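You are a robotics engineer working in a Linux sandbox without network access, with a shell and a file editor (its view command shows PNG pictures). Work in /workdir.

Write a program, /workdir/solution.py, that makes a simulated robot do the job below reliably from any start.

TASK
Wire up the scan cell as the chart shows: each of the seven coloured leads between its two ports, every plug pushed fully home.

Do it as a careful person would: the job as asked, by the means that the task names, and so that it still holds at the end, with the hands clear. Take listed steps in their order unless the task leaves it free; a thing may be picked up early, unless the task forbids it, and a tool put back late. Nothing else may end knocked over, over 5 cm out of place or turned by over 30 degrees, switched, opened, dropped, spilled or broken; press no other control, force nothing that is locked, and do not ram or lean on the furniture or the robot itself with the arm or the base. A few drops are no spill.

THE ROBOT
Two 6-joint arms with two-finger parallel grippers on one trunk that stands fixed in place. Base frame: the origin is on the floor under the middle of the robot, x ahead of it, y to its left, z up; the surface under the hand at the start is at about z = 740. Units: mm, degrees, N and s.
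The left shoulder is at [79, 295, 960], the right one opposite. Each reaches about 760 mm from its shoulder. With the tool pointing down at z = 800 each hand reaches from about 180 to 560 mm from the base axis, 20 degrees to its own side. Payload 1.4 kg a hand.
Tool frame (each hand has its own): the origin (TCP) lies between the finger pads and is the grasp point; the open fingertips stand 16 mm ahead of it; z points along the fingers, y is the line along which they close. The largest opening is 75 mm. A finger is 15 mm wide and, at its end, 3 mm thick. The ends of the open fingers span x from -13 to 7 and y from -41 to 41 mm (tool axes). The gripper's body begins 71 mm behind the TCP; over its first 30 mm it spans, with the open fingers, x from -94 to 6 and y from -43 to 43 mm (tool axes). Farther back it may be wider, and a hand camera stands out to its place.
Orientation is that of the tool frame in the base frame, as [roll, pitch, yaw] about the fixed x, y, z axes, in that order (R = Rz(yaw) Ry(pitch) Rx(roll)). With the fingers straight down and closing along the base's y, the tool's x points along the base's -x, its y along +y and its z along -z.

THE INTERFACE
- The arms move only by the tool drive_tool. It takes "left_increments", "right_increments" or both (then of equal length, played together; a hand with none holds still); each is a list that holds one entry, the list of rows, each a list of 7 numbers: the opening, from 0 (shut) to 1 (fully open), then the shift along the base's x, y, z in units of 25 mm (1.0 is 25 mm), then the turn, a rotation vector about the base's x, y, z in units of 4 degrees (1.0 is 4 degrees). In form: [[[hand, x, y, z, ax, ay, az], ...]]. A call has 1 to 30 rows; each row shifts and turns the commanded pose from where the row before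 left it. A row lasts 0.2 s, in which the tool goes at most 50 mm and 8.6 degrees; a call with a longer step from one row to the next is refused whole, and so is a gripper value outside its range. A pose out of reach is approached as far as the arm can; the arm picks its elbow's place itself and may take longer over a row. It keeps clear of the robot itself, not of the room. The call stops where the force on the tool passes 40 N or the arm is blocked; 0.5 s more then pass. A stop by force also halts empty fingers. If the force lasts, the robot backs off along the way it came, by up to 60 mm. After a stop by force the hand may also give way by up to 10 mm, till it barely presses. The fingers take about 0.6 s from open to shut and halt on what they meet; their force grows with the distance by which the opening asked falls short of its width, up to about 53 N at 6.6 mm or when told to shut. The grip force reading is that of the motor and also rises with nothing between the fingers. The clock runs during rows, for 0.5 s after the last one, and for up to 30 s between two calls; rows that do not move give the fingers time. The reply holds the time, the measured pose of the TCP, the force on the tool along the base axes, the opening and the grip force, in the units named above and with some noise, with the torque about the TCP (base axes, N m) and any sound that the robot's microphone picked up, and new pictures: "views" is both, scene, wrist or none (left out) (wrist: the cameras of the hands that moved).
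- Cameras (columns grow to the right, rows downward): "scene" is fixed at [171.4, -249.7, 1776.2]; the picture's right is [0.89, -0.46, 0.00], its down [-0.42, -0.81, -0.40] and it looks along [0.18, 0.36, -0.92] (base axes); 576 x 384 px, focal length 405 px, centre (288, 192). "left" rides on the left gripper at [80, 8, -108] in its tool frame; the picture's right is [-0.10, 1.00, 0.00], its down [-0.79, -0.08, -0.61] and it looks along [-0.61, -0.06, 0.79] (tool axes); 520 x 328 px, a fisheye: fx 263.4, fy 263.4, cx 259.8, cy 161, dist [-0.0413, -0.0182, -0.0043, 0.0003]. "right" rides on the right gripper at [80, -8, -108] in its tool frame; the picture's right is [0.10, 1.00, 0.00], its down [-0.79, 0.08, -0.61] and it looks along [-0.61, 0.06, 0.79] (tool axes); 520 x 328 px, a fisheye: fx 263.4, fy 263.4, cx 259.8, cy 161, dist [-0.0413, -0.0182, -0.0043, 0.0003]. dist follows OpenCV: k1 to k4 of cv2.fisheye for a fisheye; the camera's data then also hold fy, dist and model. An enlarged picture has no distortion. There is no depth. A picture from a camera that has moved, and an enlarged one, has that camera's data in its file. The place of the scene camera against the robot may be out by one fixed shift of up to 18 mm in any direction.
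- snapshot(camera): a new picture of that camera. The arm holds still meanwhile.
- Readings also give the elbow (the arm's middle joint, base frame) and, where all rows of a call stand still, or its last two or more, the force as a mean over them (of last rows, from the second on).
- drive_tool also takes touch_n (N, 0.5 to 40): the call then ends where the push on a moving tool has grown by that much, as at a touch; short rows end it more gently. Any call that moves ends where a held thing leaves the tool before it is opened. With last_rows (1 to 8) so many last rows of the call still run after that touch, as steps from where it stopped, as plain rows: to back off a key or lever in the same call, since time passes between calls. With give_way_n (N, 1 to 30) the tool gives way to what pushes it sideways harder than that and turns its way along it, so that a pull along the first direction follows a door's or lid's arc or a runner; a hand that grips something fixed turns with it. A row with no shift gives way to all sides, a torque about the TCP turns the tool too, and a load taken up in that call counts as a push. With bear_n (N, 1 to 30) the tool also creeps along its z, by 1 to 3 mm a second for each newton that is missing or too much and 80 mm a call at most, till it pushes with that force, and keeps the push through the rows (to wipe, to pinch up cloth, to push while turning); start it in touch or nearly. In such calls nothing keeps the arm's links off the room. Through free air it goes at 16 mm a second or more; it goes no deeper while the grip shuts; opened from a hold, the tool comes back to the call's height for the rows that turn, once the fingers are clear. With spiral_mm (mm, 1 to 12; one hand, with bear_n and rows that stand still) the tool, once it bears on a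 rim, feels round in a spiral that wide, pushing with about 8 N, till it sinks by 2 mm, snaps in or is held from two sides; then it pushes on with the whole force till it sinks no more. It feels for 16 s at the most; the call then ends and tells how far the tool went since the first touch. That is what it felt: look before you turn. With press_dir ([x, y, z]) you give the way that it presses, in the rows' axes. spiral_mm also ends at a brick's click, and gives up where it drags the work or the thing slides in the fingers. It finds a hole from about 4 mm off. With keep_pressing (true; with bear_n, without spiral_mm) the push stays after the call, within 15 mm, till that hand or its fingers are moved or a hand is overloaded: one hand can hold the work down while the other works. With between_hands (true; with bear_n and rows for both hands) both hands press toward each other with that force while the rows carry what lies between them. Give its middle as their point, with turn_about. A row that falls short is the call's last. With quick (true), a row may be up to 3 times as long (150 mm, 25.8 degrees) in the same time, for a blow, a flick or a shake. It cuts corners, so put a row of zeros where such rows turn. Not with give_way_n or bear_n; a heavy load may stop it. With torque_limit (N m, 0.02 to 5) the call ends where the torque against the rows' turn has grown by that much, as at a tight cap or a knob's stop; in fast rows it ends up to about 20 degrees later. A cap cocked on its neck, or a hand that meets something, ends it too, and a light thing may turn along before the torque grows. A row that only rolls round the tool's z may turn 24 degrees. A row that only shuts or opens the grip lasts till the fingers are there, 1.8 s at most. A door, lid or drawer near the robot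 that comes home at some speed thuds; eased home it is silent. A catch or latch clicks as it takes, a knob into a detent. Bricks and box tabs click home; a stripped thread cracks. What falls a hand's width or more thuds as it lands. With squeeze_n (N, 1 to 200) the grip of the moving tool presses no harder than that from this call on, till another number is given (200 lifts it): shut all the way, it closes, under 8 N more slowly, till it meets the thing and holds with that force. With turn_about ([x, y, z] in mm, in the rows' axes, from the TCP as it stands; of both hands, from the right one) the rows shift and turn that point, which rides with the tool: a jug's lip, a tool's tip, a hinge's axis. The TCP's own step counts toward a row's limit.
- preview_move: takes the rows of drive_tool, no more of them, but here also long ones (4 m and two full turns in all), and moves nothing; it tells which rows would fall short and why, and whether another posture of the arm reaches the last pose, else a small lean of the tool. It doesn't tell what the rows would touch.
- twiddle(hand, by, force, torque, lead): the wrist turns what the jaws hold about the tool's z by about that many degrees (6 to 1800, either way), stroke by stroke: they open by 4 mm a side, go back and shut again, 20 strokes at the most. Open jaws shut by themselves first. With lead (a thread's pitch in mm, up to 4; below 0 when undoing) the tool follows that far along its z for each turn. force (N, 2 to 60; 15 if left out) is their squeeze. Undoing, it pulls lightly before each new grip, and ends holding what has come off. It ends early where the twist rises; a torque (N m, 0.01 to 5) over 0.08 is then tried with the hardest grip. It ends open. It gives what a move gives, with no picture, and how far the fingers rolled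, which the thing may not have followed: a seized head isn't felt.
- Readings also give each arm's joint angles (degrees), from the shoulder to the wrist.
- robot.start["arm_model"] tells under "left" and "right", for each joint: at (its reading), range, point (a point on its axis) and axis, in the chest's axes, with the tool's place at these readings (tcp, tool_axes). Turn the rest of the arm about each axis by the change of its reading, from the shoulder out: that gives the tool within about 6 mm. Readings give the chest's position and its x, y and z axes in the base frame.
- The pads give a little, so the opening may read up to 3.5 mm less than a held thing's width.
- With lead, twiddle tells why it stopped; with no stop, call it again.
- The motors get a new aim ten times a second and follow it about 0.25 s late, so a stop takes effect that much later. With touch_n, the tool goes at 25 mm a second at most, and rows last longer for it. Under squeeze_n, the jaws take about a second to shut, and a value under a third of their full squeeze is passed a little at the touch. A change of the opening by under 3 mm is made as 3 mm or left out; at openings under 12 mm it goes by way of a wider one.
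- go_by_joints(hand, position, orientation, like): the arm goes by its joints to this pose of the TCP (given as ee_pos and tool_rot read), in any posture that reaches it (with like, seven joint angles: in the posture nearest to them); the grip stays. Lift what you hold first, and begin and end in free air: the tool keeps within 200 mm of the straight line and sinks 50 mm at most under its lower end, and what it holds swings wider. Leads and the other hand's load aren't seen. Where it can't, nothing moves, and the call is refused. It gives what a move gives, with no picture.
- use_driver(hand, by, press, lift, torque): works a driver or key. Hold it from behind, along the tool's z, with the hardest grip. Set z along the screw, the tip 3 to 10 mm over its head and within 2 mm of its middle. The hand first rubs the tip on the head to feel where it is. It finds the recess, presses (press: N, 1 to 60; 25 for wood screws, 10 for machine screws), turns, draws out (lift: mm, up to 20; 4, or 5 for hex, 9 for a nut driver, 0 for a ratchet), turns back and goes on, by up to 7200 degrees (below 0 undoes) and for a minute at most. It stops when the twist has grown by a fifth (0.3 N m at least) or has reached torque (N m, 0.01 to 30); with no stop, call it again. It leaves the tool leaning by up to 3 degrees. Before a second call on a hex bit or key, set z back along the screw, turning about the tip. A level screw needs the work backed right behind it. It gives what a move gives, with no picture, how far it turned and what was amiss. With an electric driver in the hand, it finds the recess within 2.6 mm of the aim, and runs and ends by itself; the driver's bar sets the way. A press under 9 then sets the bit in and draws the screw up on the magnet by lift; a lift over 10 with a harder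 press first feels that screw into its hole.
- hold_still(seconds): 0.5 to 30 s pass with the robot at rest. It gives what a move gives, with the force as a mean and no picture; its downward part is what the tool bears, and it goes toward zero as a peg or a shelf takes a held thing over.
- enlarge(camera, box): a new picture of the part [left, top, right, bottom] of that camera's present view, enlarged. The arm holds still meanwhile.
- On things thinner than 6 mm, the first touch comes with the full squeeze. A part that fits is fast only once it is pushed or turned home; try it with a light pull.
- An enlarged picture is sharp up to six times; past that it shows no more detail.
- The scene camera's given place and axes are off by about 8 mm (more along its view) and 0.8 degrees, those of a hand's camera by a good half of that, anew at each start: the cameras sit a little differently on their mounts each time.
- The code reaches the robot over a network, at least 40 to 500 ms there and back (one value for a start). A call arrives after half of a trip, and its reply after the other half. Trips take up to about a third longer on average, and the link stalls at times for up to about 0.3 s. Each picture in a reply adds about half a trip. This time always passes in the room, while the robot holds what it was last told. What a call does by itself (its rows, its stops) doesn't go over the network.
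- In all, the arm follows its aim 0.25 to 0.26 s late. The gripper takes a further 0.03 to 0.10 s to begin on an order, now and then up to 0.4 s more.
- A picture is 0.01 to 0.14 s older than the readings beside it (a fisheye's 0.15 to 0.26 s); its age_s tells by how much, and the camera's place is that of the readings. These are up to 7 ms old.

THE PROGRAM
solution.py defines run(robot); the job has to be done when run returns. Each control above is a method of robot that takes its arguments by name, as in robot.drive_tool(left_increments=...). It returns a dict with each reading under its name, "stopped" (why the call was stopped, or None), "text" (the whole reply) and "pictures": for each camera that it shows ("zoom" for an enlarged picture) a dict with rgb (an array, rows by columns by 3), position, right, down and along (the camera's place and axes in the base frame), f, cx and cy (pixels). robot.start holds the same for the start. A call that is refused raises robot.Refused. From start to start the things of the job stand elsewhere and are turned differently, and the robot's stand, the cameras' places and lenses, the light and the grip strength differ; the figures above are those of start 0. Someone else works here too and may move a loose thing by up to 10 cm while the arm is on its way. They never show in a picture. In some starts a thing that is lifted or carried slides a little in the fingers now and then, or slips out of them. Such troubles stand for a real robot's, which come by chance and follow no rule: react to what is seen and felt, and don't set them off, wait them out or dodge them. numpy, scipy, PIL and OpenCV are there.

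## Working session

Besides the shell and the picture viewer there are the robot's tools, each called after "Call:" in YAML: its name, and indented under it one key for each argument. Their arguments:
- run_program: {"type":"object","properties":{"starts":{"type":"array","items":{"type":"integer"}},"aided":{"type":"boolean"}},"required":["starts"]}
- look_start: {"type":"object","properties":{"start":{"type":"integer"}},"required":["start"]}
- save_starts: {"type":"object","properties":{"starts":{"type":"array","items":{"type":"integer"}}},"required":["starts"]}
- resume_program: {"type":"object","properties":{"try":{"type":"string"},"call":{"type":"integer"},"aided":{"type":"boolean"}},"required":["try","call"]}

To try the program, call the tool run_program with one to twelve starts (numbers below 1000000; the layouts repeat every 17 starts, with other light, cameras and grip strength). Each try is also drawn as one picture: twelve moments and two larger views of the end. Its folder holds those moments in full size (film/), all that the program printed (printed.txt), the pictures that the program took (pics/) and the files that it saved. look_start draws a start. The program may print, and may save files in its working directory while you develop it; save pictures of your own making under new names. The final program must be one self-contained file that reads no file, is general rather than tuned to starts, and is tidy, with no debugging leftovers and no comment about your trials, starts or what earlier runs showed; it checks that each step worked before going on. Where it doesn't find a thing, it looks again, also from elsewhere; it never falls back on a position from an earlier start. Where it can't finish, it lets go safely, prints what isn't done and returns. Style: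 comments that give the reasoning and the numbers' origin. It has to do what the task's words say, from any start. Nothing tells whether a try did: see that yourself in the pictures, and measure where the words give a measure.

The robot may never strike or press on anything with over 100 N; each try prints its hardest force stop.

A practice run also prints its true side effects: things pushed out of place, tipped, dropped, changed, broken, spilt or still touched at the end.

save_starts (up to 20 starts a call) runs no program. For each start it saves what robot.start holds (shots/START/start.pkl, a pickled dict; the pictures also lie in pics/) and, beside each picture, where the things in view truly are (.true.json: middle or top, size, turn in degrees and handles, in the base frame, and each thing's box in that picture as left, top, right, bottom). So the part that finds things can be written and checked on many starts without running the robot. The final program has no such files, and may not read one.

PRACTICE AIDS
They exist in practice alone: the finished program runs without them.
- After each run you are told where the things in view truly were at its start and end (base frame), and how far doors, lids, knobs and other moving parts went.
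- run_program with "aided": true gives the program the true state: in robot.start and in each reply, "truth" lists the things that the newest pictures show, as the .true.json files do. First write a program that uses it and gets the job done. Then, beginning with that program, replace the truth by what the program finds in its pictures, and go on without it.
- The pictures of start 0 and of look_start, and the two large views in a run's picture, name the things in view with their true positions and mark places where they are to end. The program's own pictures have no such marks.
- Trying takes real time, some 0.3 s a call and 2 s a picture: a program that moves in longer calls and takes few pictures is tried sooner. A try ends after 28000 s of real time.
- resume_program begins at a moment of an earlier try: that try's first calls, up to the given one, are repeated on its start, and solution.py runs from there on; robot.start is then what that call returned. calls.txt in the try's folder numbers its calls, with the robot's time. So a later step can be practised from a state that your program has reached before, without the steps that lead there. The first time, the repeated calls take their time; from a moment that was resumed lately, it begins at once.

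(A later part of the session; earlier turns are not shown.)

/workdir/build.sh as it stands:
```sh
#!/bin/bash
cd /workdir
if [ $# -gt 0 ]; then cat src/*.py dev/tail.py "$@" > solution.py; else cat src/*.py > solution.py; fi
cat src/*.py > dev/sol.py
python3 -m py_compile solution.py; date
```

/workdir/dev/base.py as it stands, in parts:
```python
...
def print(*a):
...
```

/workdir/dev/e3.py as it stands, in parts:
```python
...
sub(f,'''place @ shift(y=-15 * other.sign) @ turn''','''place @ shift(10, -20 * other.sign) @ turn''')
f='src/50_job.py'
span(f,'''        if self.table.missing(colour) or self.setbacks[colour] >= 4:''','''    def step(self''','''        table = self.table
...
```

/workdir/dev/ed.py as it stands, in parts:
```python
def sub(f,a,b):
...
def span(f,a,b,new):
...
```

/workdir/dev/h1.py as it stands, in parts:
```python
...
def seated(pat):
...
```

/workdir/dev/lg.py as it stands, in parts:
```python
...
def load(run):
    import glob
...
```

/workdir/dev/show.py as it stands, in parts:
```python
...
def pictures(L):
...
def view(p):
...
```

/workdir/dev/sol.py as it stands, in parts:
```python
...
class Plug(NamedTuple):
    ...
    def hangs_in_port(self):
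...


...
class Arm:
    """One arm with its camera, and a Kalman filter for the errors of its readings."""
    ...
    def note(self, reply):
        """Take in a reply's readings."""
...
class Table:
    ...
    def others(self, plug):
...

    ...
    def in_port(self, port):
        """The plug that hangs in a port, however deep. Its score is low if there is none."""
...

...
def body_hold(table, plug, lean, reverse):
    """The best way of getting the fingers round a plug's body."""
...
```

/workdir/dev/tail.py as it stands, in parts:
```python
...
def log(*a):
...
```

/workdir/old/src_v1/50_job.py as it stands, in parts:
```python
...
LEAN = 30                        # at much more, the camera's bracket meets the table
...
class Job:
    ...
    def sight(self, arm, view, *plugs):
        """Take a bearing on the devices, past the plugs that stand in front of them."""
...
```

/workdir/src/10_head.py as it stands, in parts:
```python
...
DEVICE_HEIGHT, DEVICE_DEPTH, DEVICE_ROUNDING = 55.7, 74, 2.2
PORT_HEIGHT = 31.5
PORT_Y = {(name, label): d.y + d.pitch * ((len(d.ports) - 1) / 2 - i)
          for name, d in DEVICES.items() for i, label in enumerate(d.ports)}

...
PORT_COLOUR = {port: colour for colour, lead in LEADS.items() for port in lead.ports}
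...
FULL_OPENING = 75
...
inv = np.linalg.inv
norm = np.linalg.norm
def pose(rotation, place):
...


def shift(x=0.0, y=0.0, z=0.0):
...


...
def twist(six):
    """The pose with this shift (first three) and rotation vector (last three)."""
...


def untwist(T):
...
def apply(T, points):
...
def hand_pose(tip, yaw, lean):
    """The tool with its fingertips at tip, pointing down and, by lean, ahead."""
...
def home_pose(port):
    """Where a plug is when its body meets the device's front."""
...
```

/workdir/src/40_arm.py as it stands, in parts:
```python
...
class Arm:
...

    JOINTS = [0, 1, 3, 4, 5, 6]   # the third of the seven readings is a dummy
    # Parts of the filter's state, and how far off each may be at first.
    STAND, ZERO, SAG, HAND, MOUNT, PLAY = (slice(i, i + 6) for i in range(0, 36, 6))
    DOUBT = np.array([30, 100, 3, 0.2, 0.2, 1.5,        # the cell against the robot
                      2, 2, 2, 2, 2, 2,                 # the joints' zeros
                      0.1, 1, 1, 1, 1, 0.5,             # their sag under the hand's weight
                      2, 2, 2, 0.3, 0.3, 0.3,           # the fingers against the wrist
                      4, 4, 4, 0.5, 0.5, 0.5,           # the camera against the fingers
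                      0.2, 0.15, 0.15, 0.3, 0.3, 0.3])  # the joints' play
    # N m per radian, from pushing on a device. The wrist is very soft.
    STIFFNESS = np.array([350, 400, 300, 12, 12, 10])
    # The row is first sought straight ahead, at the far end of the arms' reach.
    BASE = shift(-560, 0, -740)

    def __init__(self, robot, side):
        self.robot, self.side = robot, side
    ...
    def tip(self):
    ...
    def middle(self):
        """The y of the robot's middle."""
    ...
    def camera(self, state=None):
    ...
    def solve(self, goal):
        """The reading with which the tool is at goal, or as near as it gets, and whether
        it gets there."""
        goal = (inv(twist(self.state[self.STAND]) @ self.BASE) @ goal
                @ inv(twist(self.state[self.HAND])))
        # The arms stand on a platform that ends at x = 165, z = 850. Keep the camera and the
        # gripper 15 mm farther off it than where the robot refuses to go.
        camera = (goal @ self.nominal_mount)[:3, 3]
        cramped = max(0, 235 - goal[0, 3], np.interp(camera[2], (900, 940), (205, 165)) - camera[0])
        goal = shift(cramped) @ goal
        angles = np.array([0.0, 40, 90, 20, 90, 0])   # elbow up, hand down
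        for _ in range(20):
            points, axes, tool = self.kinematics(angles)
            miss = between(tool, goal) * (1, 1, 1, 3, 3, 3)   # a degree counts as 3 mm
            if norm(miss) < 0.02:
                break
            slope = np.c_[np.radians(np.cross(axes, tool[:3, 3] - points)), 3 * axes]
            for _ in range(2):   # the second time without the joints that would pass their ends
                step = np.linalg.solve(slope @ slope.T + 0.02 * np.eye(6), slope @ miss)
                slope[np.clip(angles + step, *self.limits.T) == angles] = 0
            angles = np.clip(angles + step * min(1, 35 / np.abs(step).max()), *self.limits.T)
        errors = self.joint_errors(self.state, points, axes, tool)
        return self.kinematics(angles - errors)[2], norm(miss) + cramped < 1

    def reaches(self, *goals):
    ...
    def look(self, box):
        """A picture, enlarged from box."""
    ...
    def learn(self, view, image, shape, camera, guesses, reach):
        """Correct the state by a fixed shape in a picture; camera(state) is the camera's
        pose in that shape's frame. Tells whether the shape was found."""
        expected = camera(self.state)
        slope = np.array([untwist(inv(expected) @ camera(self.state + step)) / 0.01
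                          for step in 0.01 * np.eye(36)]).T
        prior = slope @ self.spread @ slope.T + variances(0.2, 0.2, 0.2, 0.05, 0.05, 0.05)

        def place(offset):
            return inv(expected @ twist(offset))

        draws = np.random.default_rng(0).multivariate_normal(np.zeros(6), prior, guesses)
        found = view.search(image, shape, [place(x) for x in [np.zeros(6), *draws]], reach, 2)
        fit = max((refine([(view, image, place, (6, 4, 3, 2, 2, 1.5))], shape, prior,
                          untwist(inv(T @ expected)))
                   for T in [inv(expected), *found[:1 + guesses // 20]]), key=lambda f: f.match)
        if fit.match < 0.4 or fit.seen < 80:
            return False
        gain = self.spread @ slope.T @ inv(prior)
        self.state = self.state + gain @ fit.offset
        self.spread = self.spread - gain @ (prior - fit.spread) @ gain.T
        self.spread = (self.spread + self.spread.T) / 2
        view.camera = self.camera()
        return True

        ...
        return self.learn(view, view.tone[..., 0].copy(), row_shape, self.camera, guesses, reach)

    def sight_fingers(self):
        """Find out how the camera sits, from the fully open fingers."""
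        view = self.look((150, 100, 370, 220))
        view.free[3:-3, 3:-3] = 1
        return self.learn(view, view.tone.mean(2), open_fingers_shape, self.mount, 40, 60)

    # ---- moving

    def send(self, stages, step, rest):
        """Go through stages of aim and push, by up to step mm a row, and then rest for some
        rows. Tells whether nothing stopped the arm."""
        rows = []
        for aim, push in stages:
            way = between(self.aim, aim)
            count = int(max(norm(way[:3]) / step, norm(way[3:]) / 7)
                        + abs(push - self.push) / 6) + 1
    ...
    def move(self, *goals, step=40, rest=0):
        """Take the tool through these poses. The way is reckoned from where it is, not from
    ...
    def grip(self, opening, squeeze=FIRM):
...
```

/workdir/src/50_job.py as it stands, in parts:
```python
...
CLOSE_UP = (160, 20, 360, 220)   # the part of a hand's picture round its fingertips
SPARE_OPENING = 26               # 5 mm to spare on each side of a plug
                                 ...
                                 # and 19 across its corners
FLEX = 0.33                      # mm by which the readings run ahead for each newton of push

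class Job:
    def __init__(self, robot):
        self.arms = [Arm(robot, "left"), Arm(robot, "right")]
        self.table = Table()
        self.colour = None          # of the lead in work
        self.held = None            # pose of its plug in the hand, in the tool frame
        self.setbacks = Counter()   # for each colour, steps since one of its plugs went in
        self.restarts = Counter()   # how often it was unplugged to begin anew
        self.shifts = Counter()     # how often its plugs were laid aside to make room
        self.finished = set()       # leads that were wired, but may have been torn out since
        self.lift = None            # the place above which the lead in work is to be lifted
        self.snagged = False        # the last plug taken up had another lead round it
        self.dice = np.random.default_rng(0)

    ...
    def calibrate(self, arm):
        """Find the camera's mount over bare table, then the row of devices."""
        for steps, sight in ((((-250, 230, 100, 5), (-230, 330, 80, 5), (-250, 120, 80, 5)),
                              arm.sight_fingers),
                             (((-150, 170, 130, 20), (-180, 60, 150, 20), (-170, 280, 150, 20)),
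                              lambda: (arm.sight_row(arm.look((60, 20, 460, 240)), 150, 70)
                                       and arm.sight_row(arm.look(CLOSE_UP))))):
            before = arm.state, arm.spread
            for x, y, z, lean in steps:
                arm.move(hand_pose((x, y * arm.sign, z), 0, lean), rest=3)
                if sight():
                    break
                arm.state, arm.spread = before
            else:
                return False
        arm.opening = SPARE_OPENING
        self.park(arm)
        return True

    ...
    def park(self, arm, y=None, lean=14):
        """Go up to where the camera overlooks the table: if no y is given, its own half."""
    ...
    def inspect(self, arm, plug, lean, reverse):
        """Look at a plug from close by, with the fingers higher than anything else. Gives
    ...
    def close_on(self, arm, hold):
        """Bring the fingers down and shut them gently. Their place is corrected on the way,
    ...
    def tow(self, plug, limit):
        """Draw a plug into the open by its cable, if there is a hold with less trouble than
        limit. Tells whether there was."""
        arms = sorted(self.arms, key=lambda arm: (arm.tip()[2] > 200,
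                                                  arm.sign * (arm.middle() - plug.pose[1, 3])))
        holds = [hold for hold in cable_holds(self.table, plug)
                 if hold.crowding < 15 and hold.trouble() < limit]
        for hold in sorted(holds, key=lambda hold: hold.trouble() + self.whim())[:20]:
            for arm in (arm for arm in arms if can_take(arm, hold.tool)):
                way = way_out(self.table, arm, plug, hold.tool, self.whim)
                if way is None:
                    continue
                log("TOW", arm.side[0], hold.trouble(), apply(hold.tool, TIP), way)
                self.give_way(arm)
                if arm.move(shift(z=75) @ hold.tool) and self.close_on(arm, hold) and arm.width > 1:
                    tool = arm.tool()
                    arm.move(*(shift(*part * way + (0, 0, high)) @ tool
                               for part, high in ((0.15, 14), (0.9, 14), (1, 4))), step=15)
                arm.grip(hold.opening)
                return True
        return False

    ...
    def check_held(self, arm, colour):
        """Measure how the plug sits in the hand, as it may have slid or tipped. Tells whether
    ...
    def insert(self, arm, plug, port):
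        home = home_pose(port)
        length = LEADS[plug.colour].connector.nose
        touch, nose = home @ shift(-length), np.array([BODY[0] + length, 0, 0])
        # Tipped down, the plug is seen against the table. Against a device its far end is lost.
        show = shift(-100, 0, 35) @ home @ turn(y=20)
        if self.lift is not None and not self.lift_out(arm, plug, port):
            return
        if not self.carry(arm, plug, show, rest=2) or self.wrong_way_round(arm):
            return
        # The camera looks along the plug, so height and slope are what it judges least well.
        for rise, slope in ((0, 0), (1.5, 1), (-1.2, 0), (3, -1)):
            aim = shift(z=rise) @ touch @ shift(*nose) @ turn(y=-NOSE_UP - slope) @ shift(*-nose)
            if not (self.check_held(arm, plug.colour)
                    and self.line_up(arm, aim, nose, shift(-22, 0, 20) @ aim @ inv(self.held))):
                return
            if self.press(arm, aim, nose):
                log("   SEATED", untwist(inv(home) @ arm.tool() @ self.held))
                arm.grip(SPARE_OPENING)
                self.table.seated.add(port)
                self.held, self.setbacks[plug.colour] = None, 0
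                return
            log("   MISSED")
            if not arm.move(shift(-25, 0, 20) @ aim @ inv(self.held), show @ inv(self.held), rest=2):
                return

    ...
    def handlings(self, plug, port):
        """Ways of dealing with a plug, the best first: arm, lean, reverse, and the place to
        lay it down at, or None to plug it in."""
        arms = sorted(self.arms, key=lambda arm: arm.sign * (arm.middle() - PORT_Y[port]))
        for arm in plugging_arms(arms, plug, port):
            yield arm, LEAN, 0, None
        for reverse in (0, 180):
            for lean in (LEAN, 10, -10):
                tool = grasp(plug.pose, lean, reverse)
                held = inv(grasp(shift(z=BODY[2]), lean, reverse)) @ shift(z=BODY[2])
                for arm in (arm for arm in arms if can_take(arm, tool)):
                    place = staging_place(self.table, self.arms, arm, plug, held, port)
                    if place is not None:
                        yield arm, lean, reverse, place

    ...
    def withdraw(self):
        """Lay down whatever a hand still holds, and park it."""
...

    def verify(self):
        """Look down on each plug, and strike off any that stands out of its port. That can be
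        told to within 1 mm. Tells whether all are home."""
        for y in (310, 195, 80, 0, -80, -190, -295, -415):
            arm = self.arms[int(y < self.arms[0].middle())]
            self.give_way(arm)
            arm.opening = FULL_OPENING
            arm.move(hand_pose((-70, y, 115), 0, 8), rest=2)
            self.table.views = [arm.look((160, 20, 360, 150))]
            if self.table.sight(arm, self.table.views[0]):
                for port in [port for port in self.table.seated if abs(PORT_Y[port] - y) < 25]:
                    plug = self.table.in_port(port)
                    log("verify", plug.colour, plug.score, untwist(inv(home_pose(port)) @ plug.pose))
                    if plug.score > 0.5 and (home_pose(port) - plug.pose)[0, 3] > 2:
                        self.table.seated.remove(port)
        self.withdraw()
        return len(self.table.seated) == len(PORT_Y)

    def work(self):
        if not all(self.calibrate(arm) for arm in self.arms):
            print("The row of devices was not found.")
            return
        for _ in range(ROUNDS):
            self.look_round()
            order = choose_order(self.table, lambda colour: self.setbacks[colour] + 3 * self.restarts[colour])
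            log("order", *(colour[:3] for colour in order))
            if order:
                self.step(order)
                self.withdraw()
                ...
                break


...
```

```bash
cd /workdir; ls runs/020_start30/film; cd dev; python3 - <<'E'
from lg import *
from sol import *
class R: pass
for run,ns in (('020_start30',(99,100,101,754,755)),('019_start3',(115,116,117)),('016_start0',(324,325,326,343,344,345,361,362,363))):
    L=load(run); n=0
    rb=R(); rb.start=L[0][2]; a=Arm(rb,'left')
    for r in L:
        if r[0] in('start','look','cal','plug','note'): continue
        n+=1
        if n in ns and 'left_ee_pos' in r[2]:
            a.note(r[2]); print(run,n,a.angles,a.points[3:].round().tolist(),a.read[:3,3],(a.read@a.nominal_mount)[:3,3].round())
E
```

```text
00_0s.png
01_51s.png
02_103s.png
03_153s.png
04_255s.png
05_396s.png
06_627s.png
07_827s.png
08_1021s.png
09_1196s.png
10_1472s.png
11_1748s.png
020_start30 99 [-29.   36.9 110.9  13.2  35.6  -6.3] [[375.0, 474.0, 996.0], [429.0, 504.0, 938.0], [416.0, 464.0, 906.0]] [452.7 366.1 816.6] [331. 406. 837.]
020_start30 100 [-29.1  45.2 112.1   0.5  32.4  -3.4] [[373.0, 474.0, 943.0], [429.0, 505.0, 889.0], [418.0, 465.0, 857.0]] [458.7 362.8 773.2] [336. 403. 786.]
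020_start30 101 [-29.   47.1 111.6  -0.9  32.4  -3.6] [[374.0, 474.0, 933.0], [430.0, 505.0, 879.0], [419.0, 465.0, 847.0]] [460.3 362.9 764.1] [338. 403. 777.]
020_start30 754 [-39.8  54.1  75.6  51.8  36.7 -27. ] [[414.0, 595.0, 1004.0], [443.0, 619.0, 929.0], [431.0, 571.0, 909.0]] [457.7 473.3 816.6] [339. 515. 847.]
020_start30 755 [-40.7  50.8  81.2  46.1  40.2 -27.5] [[399.0, 591.0, 1007.0], [431.0, 619.0, 935.0], [419.0, 573.0, 911.0]] [448.6 483.6 809.5] [329. 522. 842.]
019_start3 115 [-26.2  41.5 103.6  21.3  35.7  -5.3] [[405.0, 470.0, 991.0], [455.0, 494.0, 929.0], [438.0, 454.0, 899.0]] [461.8 349.6 811.3] [340. 398. 842.]
019_start3 116 [-26.2  49.1 104.5  10.3  33.2  -2.8] [[403.0, 469.0, 940.0], [456.0, 494.0, 880.0], [439.0, 454.0, 851.0]] [467.4 346.6 767.5] [344. 394. 793.]
019_start3 117 [-26.1  50.8 104.4   8.6  33.1  -2.8] [[403.0, 468.0, 930.0], [456.0, 494.0, 870.0], [440.0, 453.0, 840.0]] [467.1 346.  757.1] [344. 394. 783.]
016_start0 324 [ 34.3  35.4 123.4 -35.4  77.1  57.2] [[322.0, 121.0, 969.0], [391.0, 74.0, 961.0], [393.0, 64.0, 909.0]] [427.5 -39.3 823.3] [302.   2. 848.]
016_start0 325 [ 34.4  46.2 122.1 -49.6  76.6  60. ] [[323.0, 120.0, 915.0], [392.0, 73.0, 914.0], [397.0, 59.0, 863.0]] [435.5 -49.1 786.3] [309.  -8. 803.]
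016_start0 326 [ 34.5  48.7 121.1 -51.   76.4  60.1] [[324.0, 118.0, 904.0], [393.0, 71.0, 903.0], [398.0, 58.0, 852.0]] [436.3 -50.7 775.2] [310.  -9. 793.]
016_start0 343 [ 25.6  30.2 128.6 -25.8  60.8  48.5] [[328.0, 172.0, 982.0], [401.0, 137.0, 960.0], [390.0, 123.0, 910.0]] [397.1  17.1 821.6] [284.  77. 861.]
016_start0 344 [ 25.6  41.3 129.1 -43.   60.2  51.4] [[325.0, 173.0, 927.0], [400.0, 137.0, 913.0], [393.0, 121.0, 863.0]] [405.4   9.7 782.5] [289.  70. 813.]
016_start0 345 [ 25.6  43.7 128.5 -44.9  60.1  51.5] [[326.0, 173.0, 916.0], [401.0, 137.0, 903.0], [393.0, 121.0, 853.0]] [406.5   8.6 772.5] [290.  69. 802.]
016_start0 361 [ 31.5  25.5 145.2 -46.6  74.3  55.7] [[258.0, 179.0, 966.0], [329.0, 135.0, 957.0], [329.0, 124.0, 906.0]] [363.2  20.6 820. ] [238.  63. 845.]
016_start0 362 [ 31.2  39.7 143.7 -64.2  73.2  57.5] [[260.0, 179.0, 915.0], [332.0, 135.0, 913.0], [335.0, 121.0, 862.0]] [373.1  12.7 785.8] [247.  56. 802.]
016_start0 363 [ 31.5  42.8 143.3 -66.8  73.1  57.7] [[259.0, 178.0, 904.0], [330.0, 135.0, 902.0], [333.0, 121.0, 851.0]] [370.4  11.2 774.3] [245.  55. 791.]
```

View /workdir/runs/020_start30/film.png

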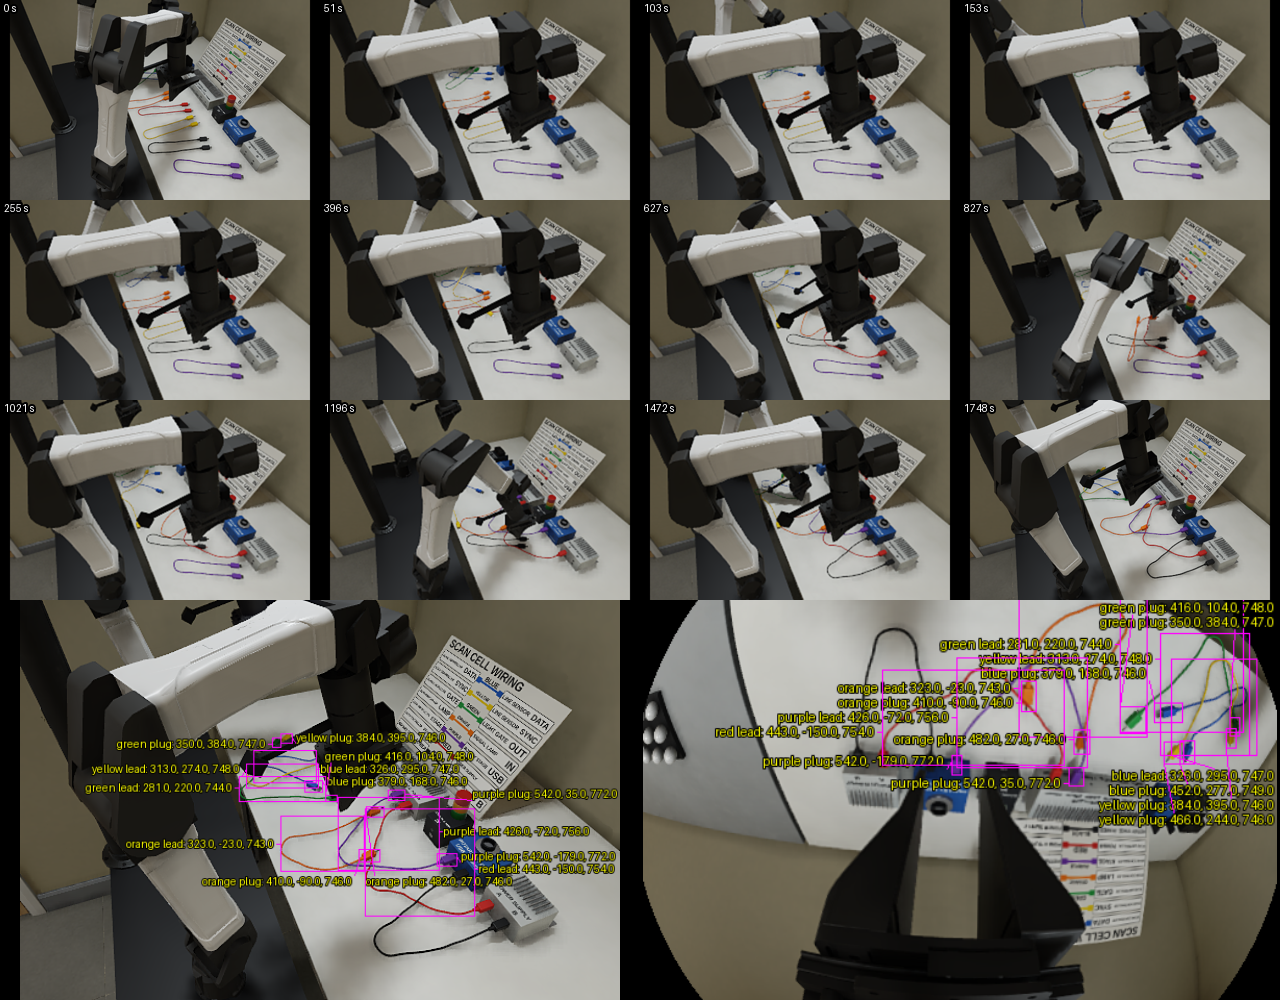

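```bash
cd /workdir; cd dev; cat ed.py; cat > e8.py <<'E'
from ed import *
A='40_arm.py'; J='50_job.py'
sub(A,"4, 4, 4, 0.5, 0.5, 0.5,           # the camera","3, 3, 8, 0.5, 0.5, 0.5,           # the camera")
sub(A,'''        it gets there."""
        goal = (inv(twist(self.state[self.STAND]) @ self.BASE) @ goal
''','''        it gets there."""
        # A wall may stand at an end of the table: keep the wrist and the camera 45 mm inside.
        ys = apply(goal, ((0, 0, -215), (105, 0, -110)))[:, 1]
        aside = max(np.clip(ys, TABLE_ENDS[0] + 45, TABLE_ENDS[1] - 45) - ys, key=abs)
        goal = (inv(twist(self.state[self.STAND]) @ self.BASE) @ shift(y=aside) @ goal
''')
sub(A,"norm(miss) + cramped < 1","norm(miss) + cramped + abs(aside) < 1")
sub(A,'''pose in that shape's frame. Tells whether the shape was found."""''','''pose in that shape's frame. Tells how well the shape matches, or 0 if it isn't found."""''')
sub(A,'''fit.seen < 80:
            return False''','''fit.seen < 80:
            return 0''')
sub(A,'''        view.camera = self.camera()
        return True''','''        view.camera = self.camera()
        return fit.match''')
sub(A,"open_fingers_shape, self.mount, 40, 60)","open_fingers_shape, self.mount, 200, 80)")
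sub('10_head.py',"PORT_HEIGHT = 31.5\n","PORT_HEIGHT = 31.5\nTABLE_ENDS = (-635, 535)\n")
span(J,"            before = arm.state, arm.spread\n","        arm.opening = SPARE_OPENING\n        self.park(arm)",'''            before, results = (arm.state, arm.spread), []
            for x, y, z, lean in steps:
                arm.state, arm.spread = before
                arm.move(hand_pose((x, y * arm.sign, z), 0, lean), rest=3)
                results.append((sight(), arm.state, arm.spread))
                if results[-1][0] > 0.6:   # a wrong fit may still match half the shape
                    break
            match, arm.state, arm.spread = max(results, key=lambda result: result[0])
            if not match:
                return False
''')
E
python3 e8.py; sed -n 28,52p ../src/50_job.py
```

```text
def sub(f,a,b):
    f='/workdir/'+f; s=open(f).read(); assert s.count(a)==1,(f,a,s.count(a)); open(f,'w').write(s.replace(a,b))
def span(f,a,b,new):
    f='/workdir/'+f; s=open(f).read(); assert s.count(a)==1,(f,a,s.count(a)); i=s.index(a); j=s.index(b,i); open(f,'w').write(s[:i]+new+s[j:])

    def calibrate(self, arm):
        """Find the camera's mount over bare table, then the row of devices."""
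        for steps, sight in ((((-250, 230, 100, 5), (-230, 330, 80, 5), (-250, 120, 80, 5)),
                              arm.sight_fingers),
                             (((-150, 170, 130, 20), (-180, 60, 150, 20), (-170, 280, 150, 20)),
                              lambda: (arm.sight_row(arm.look((60, 20, 460, 240)), 150, 70)
                                       and arm.sight_row(arm.look(CLOSE_UP))))):
            before = arm.state, arm.spread
            for x, y, z, lean in steps:
                arm.move(hand_pose((x, y * arm.sign, z), 0, lean), rest=3)
                if sight():
                    break
                arm.state, arm.spread = before
            else:
                return False
        arm.opening = SPARE_OPENING
        self.park(arm)
        return True

    def give_way(self, arm):
        """Take the other arm out of the way of one that is to work."""
        other = self.arms[arm is self.arms[0]]
        if other.tip()[2] < 200 or other.sign * (other.tip()[1] - other.middle()) < 300:
            self.park(other, other.middle() + 340 * other.sign)Traceback (most recent call last):
  File "/workdir/dev/e8.py", line 3, in <module>
    sub(A,"4, 4, 4, 0.5, 0.5, 0.5,           # the camera","3, 3, 8, 0.5, 0.5, 0.5,           # the camera")
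    ~~~^^^^^^^^^^^^^^^^^^^^^^^^^^^^^^^^^^^^^^^^^^^^^^^^^^^^^^^^^^^^^^^^^^^^^^^^^^^^^^^^^^^^^^^^^^^^^^^^^^^^^
  File "/workdir/dev/ed.py", line 2, in sub
    f='/workdir/'+f; s=open(f).read(); assert s.count(a)==1,(f,a,s.count(a)); open(f,'w').write(s.replace(a,b))
                       ~~~~^^^
FileNotFoundError: [Errno 2] No such file or directory: '/workdir/40_arm.py'
```

```bash
cd /workdir/dev; sed -i "s#A='40_arm.py'; J='50_job.py'#A='src/40_arm.py'; J='src/50_job.py'#; s#'10_head.py'#'src/10_head.py'#" e8.py; python3 e8.py; cat > e9.py <<'E'
from ed import *
A='src/40_arm.py'; J='src/50_job.py'
span(J,"    def calibrate(self, arm):","    def give_way",'''    def calibrate(self, arm):
        """Find the camera's mount over bare table, then the row of devices."""
        def sight_row():
            return (arm.sight_row(arm.look((60, 20, 460, 240)), 150, 70)
                    and arm.sight_row(arm.look(CLOSE_UP)))

        if not (arm.seek(arm.sight_fingers, 5, (-250, 230, 100), (-230, 330, 80), (-250, 120, 80))
                and arm.seek(sight_row, 20, (-150, 170, 130), (-180, 60, 150), (-170, 280, 150))):
            return False
        arm.opening = SPARE_OPENING
        self.park(arm)
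        return True

''')
sub(A,'''    # ---- moving
''','''    def seek(self, sight, lean, *places):
        """Try a sighting from one place after the other (mirrored for the right arm) and keep
        the best. Tells whether any worked."""
        before, results = (self.state, self.spread), []
        for x, y, z in places:
            self.state, self.spread = before
            self.move(hand_pose((x, y * self.sign, z), 0, lean), rest=3)
            results.append((sight(), self.state, self.spread))
            if results[-1][0] > 0.6:   # a wrong fit may still match half the shape
                break
        match, self.state, self.spread = max(results, key=lambda result: result[0])
        return match > 0

    # ---- moving
''')
sub(J,'''            if not (self.check_held(arm, plug.colour)
''','''            if not (self.check_held(arm, plug.colour) and arm.reaches(aim @ inv(self.held))
''')
sub(J,'''        self.finished = set() ''','''        self.pushes = Counter()     # for each port, how often its plug was found to stand out
        self.finished = set() ''')
span(J,"    def verify(self):","    def work(self):",'''    def push_again(self, port):
        """Take hold of a plug in its port and push it home once more."""
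        table, plug = self.table, Plug(PORT_COLOUR[port], home_pose(port), 1.0)
        arm = self.nearest_arms(PORT_Y[port])[0]
        table.seated.remove(port)
        table.views = []
        found = self.inspect(arm, plug, LEAN, 0)
        if found and found.hangs_in_port():
            if self.close_on(arm, body_hold(table, plug, LEAN, 0)) and 11.5 < arm.width < 21:
                arm.grip(0)
                home = shift(2) @ arm.read
                arm.send([(home, 8), (home, 23), (home, 23), (home, 0)], 2, 0)
                log("   AGAIN", plug.colour, arm.width, arm.force)
            arm.grip(SPARE_OPENING)
        table.seated.add(port)
        self.park(arm)

    def verify(self):
        """Look down on each plug: a tug may have drawn it back by a millimetre or two. That
        can be told to within 0.5 mm. Tells whether all are home, and deals with the others."""
        doubtful = []
        for y in (310, 195, 80, 0, -80, -190, -295, -415):
            arm = self.nearest_arms(y)[0]
            self.give_way(arm)
            arm.opening = FULL_OPENING
            arm.move(hand_pose((-70, y, 115), 0, 8), rest=2)
            self.table.views = [arm.look((160, 20, 360, 150))]
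            seen = self.table.sight(arm, self.table.views[0])
            for port in (port for port in PORT_Y if abs(PORT_Y[port] - y) < 25):
                plug = self.table.in_port(port)
                log("verify", plug.colour, plug.score, untwist(inv(home_pose(port)) @ plug.pose))
                # One that can't be made out gets one push.
                out = (home_pose(port) - plug.pose)[0, 3] if seen and plug.score > 0.5 else 0.5
                if out > (1 if self.pushes[port] else PROUD):
                    doubtful.append(port)
        for port in doubtful:
            self.pushes[port] += 1
            if self.pushes[port] % 3:
                self.push_again(port)
            else:   # pushing doesn't help: it is to be taken out and plugged in anew
                self.table.seated.remove(port)
        self.withdraw()
        return not doubtful

''')
sub(J,'''    def give_way(self, arm):''','''    def nearest_arms(self, y):
        return sorted(self.arms, key=lambda arm: arm.sign * (arm.middle() - y))

    def give_way(self, arm):''')
sub(J,"arms = sorted(self.arms, key=lambda arm: arm.sign * (arm.middle() - PORT_Y[port]))","arms = self.nearest_arms(PORT_Y[port])")
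sub(J,'''        arms = sorted(self.arms, key=lambda arm: (arm.tip()[2] > 200,
                                                  arm.sign * (arm.middle() - plug.pose[1, 3])))
''','''        arms = sorted(self.nearest_arms(plug.pose[1, 3]), key=lambda arm: arm.tip()[2] > 200)
''')
sub(J,"FLEX = 0.33 ","PROUD = 0.3                      # a plug that seems to stand out farther is pushed again\nFLEX = 0.33 ")
E
python3 e9.py; cd ..; echo "PROUD=-9" > dev/pushall.py; bash build.sh dev/pushall.py; cd dev; cat > k2.py <<'E'
# replay finger sighting with the real code
from show import *
import glob,time,os
cv2.setNumThreads(1)
class R: pass
for run in sys.argv[1:]:
    L=load(run); P=pictures(L); rb=R(); rb.start=L[0][2]
    for n,p in P.items():
        if 'cal' in p and not p['cal'][0]['row']:
            a=Arm(rb,p['cal'][0]['side']); rb.enlarge=lambda **k: dict(text='',pictures=dict(zoom=p['pic']))
            res=[]
            M=a.nominal_mount
            for dz in (-8,-4,0,4,8,12):
                a=Arm(rb,p['cal'][0]['side']); a.nominal_mount=M@shift(z=dz); t=time.time()
                res.append('%.2f/%.1f'%(a.sight_fingers(),a.state[a.MOUNT][2]+dz))
            print(run,n,*res,'%.1fs'%(time.time()-t))
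E
python3 k2.py 020_start30 020_start21 012_start13 012_start14
```

```text
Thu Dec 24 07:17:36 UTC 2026
020_start30 2 0.77/-15.0 0.76/-14.9 0.76/-14.9 0.76/-14.9 0.76/-14.8 0.76/-14.8 0.6s
020_start30 8 0.71/3.9 0.71/3.9 0.71/4.6 0.71/4.0 0.71/4.0 0.72/4.0 1.0s
020_start21 2 0.63/-6.9 0.63/-6.9 0.63/-6.8 0.64/-6.8 0.64/-6.8 0.64/-6.7 1.0s
020_start21 8 0.69/9.0 0.69/9.1 0.69/9.1 0.70/9.1 0.70/9.2 0.70/9.2 0.7s
012_start13 2 0.65/1.3 0.66/1.4 0.66/1.4 0.66/1.4 0.67/1.5 0.68/1.5 0.9s
012_start13 8 0.71/9.1 0.71/9.1 0.71/9.2 0.71/9.2 0.71/9.2 0.71/9.2 1.0s
012_start14 2 0.73/5.3 0.72/5.3 0.71/5.3 0.71/5.4 0.71/5.4 0.70/5.4 0.7s
012_start14 8 0.73/7.4 0.74/7.4 0.74/7.5 0.74/7.5 0.73/7.4 0.70/7.4 0.6s
```

```bash
cd /workdir; mkdir -p old/src_v8; cp src/* old/src_v8/
```

```text
(no output)
```

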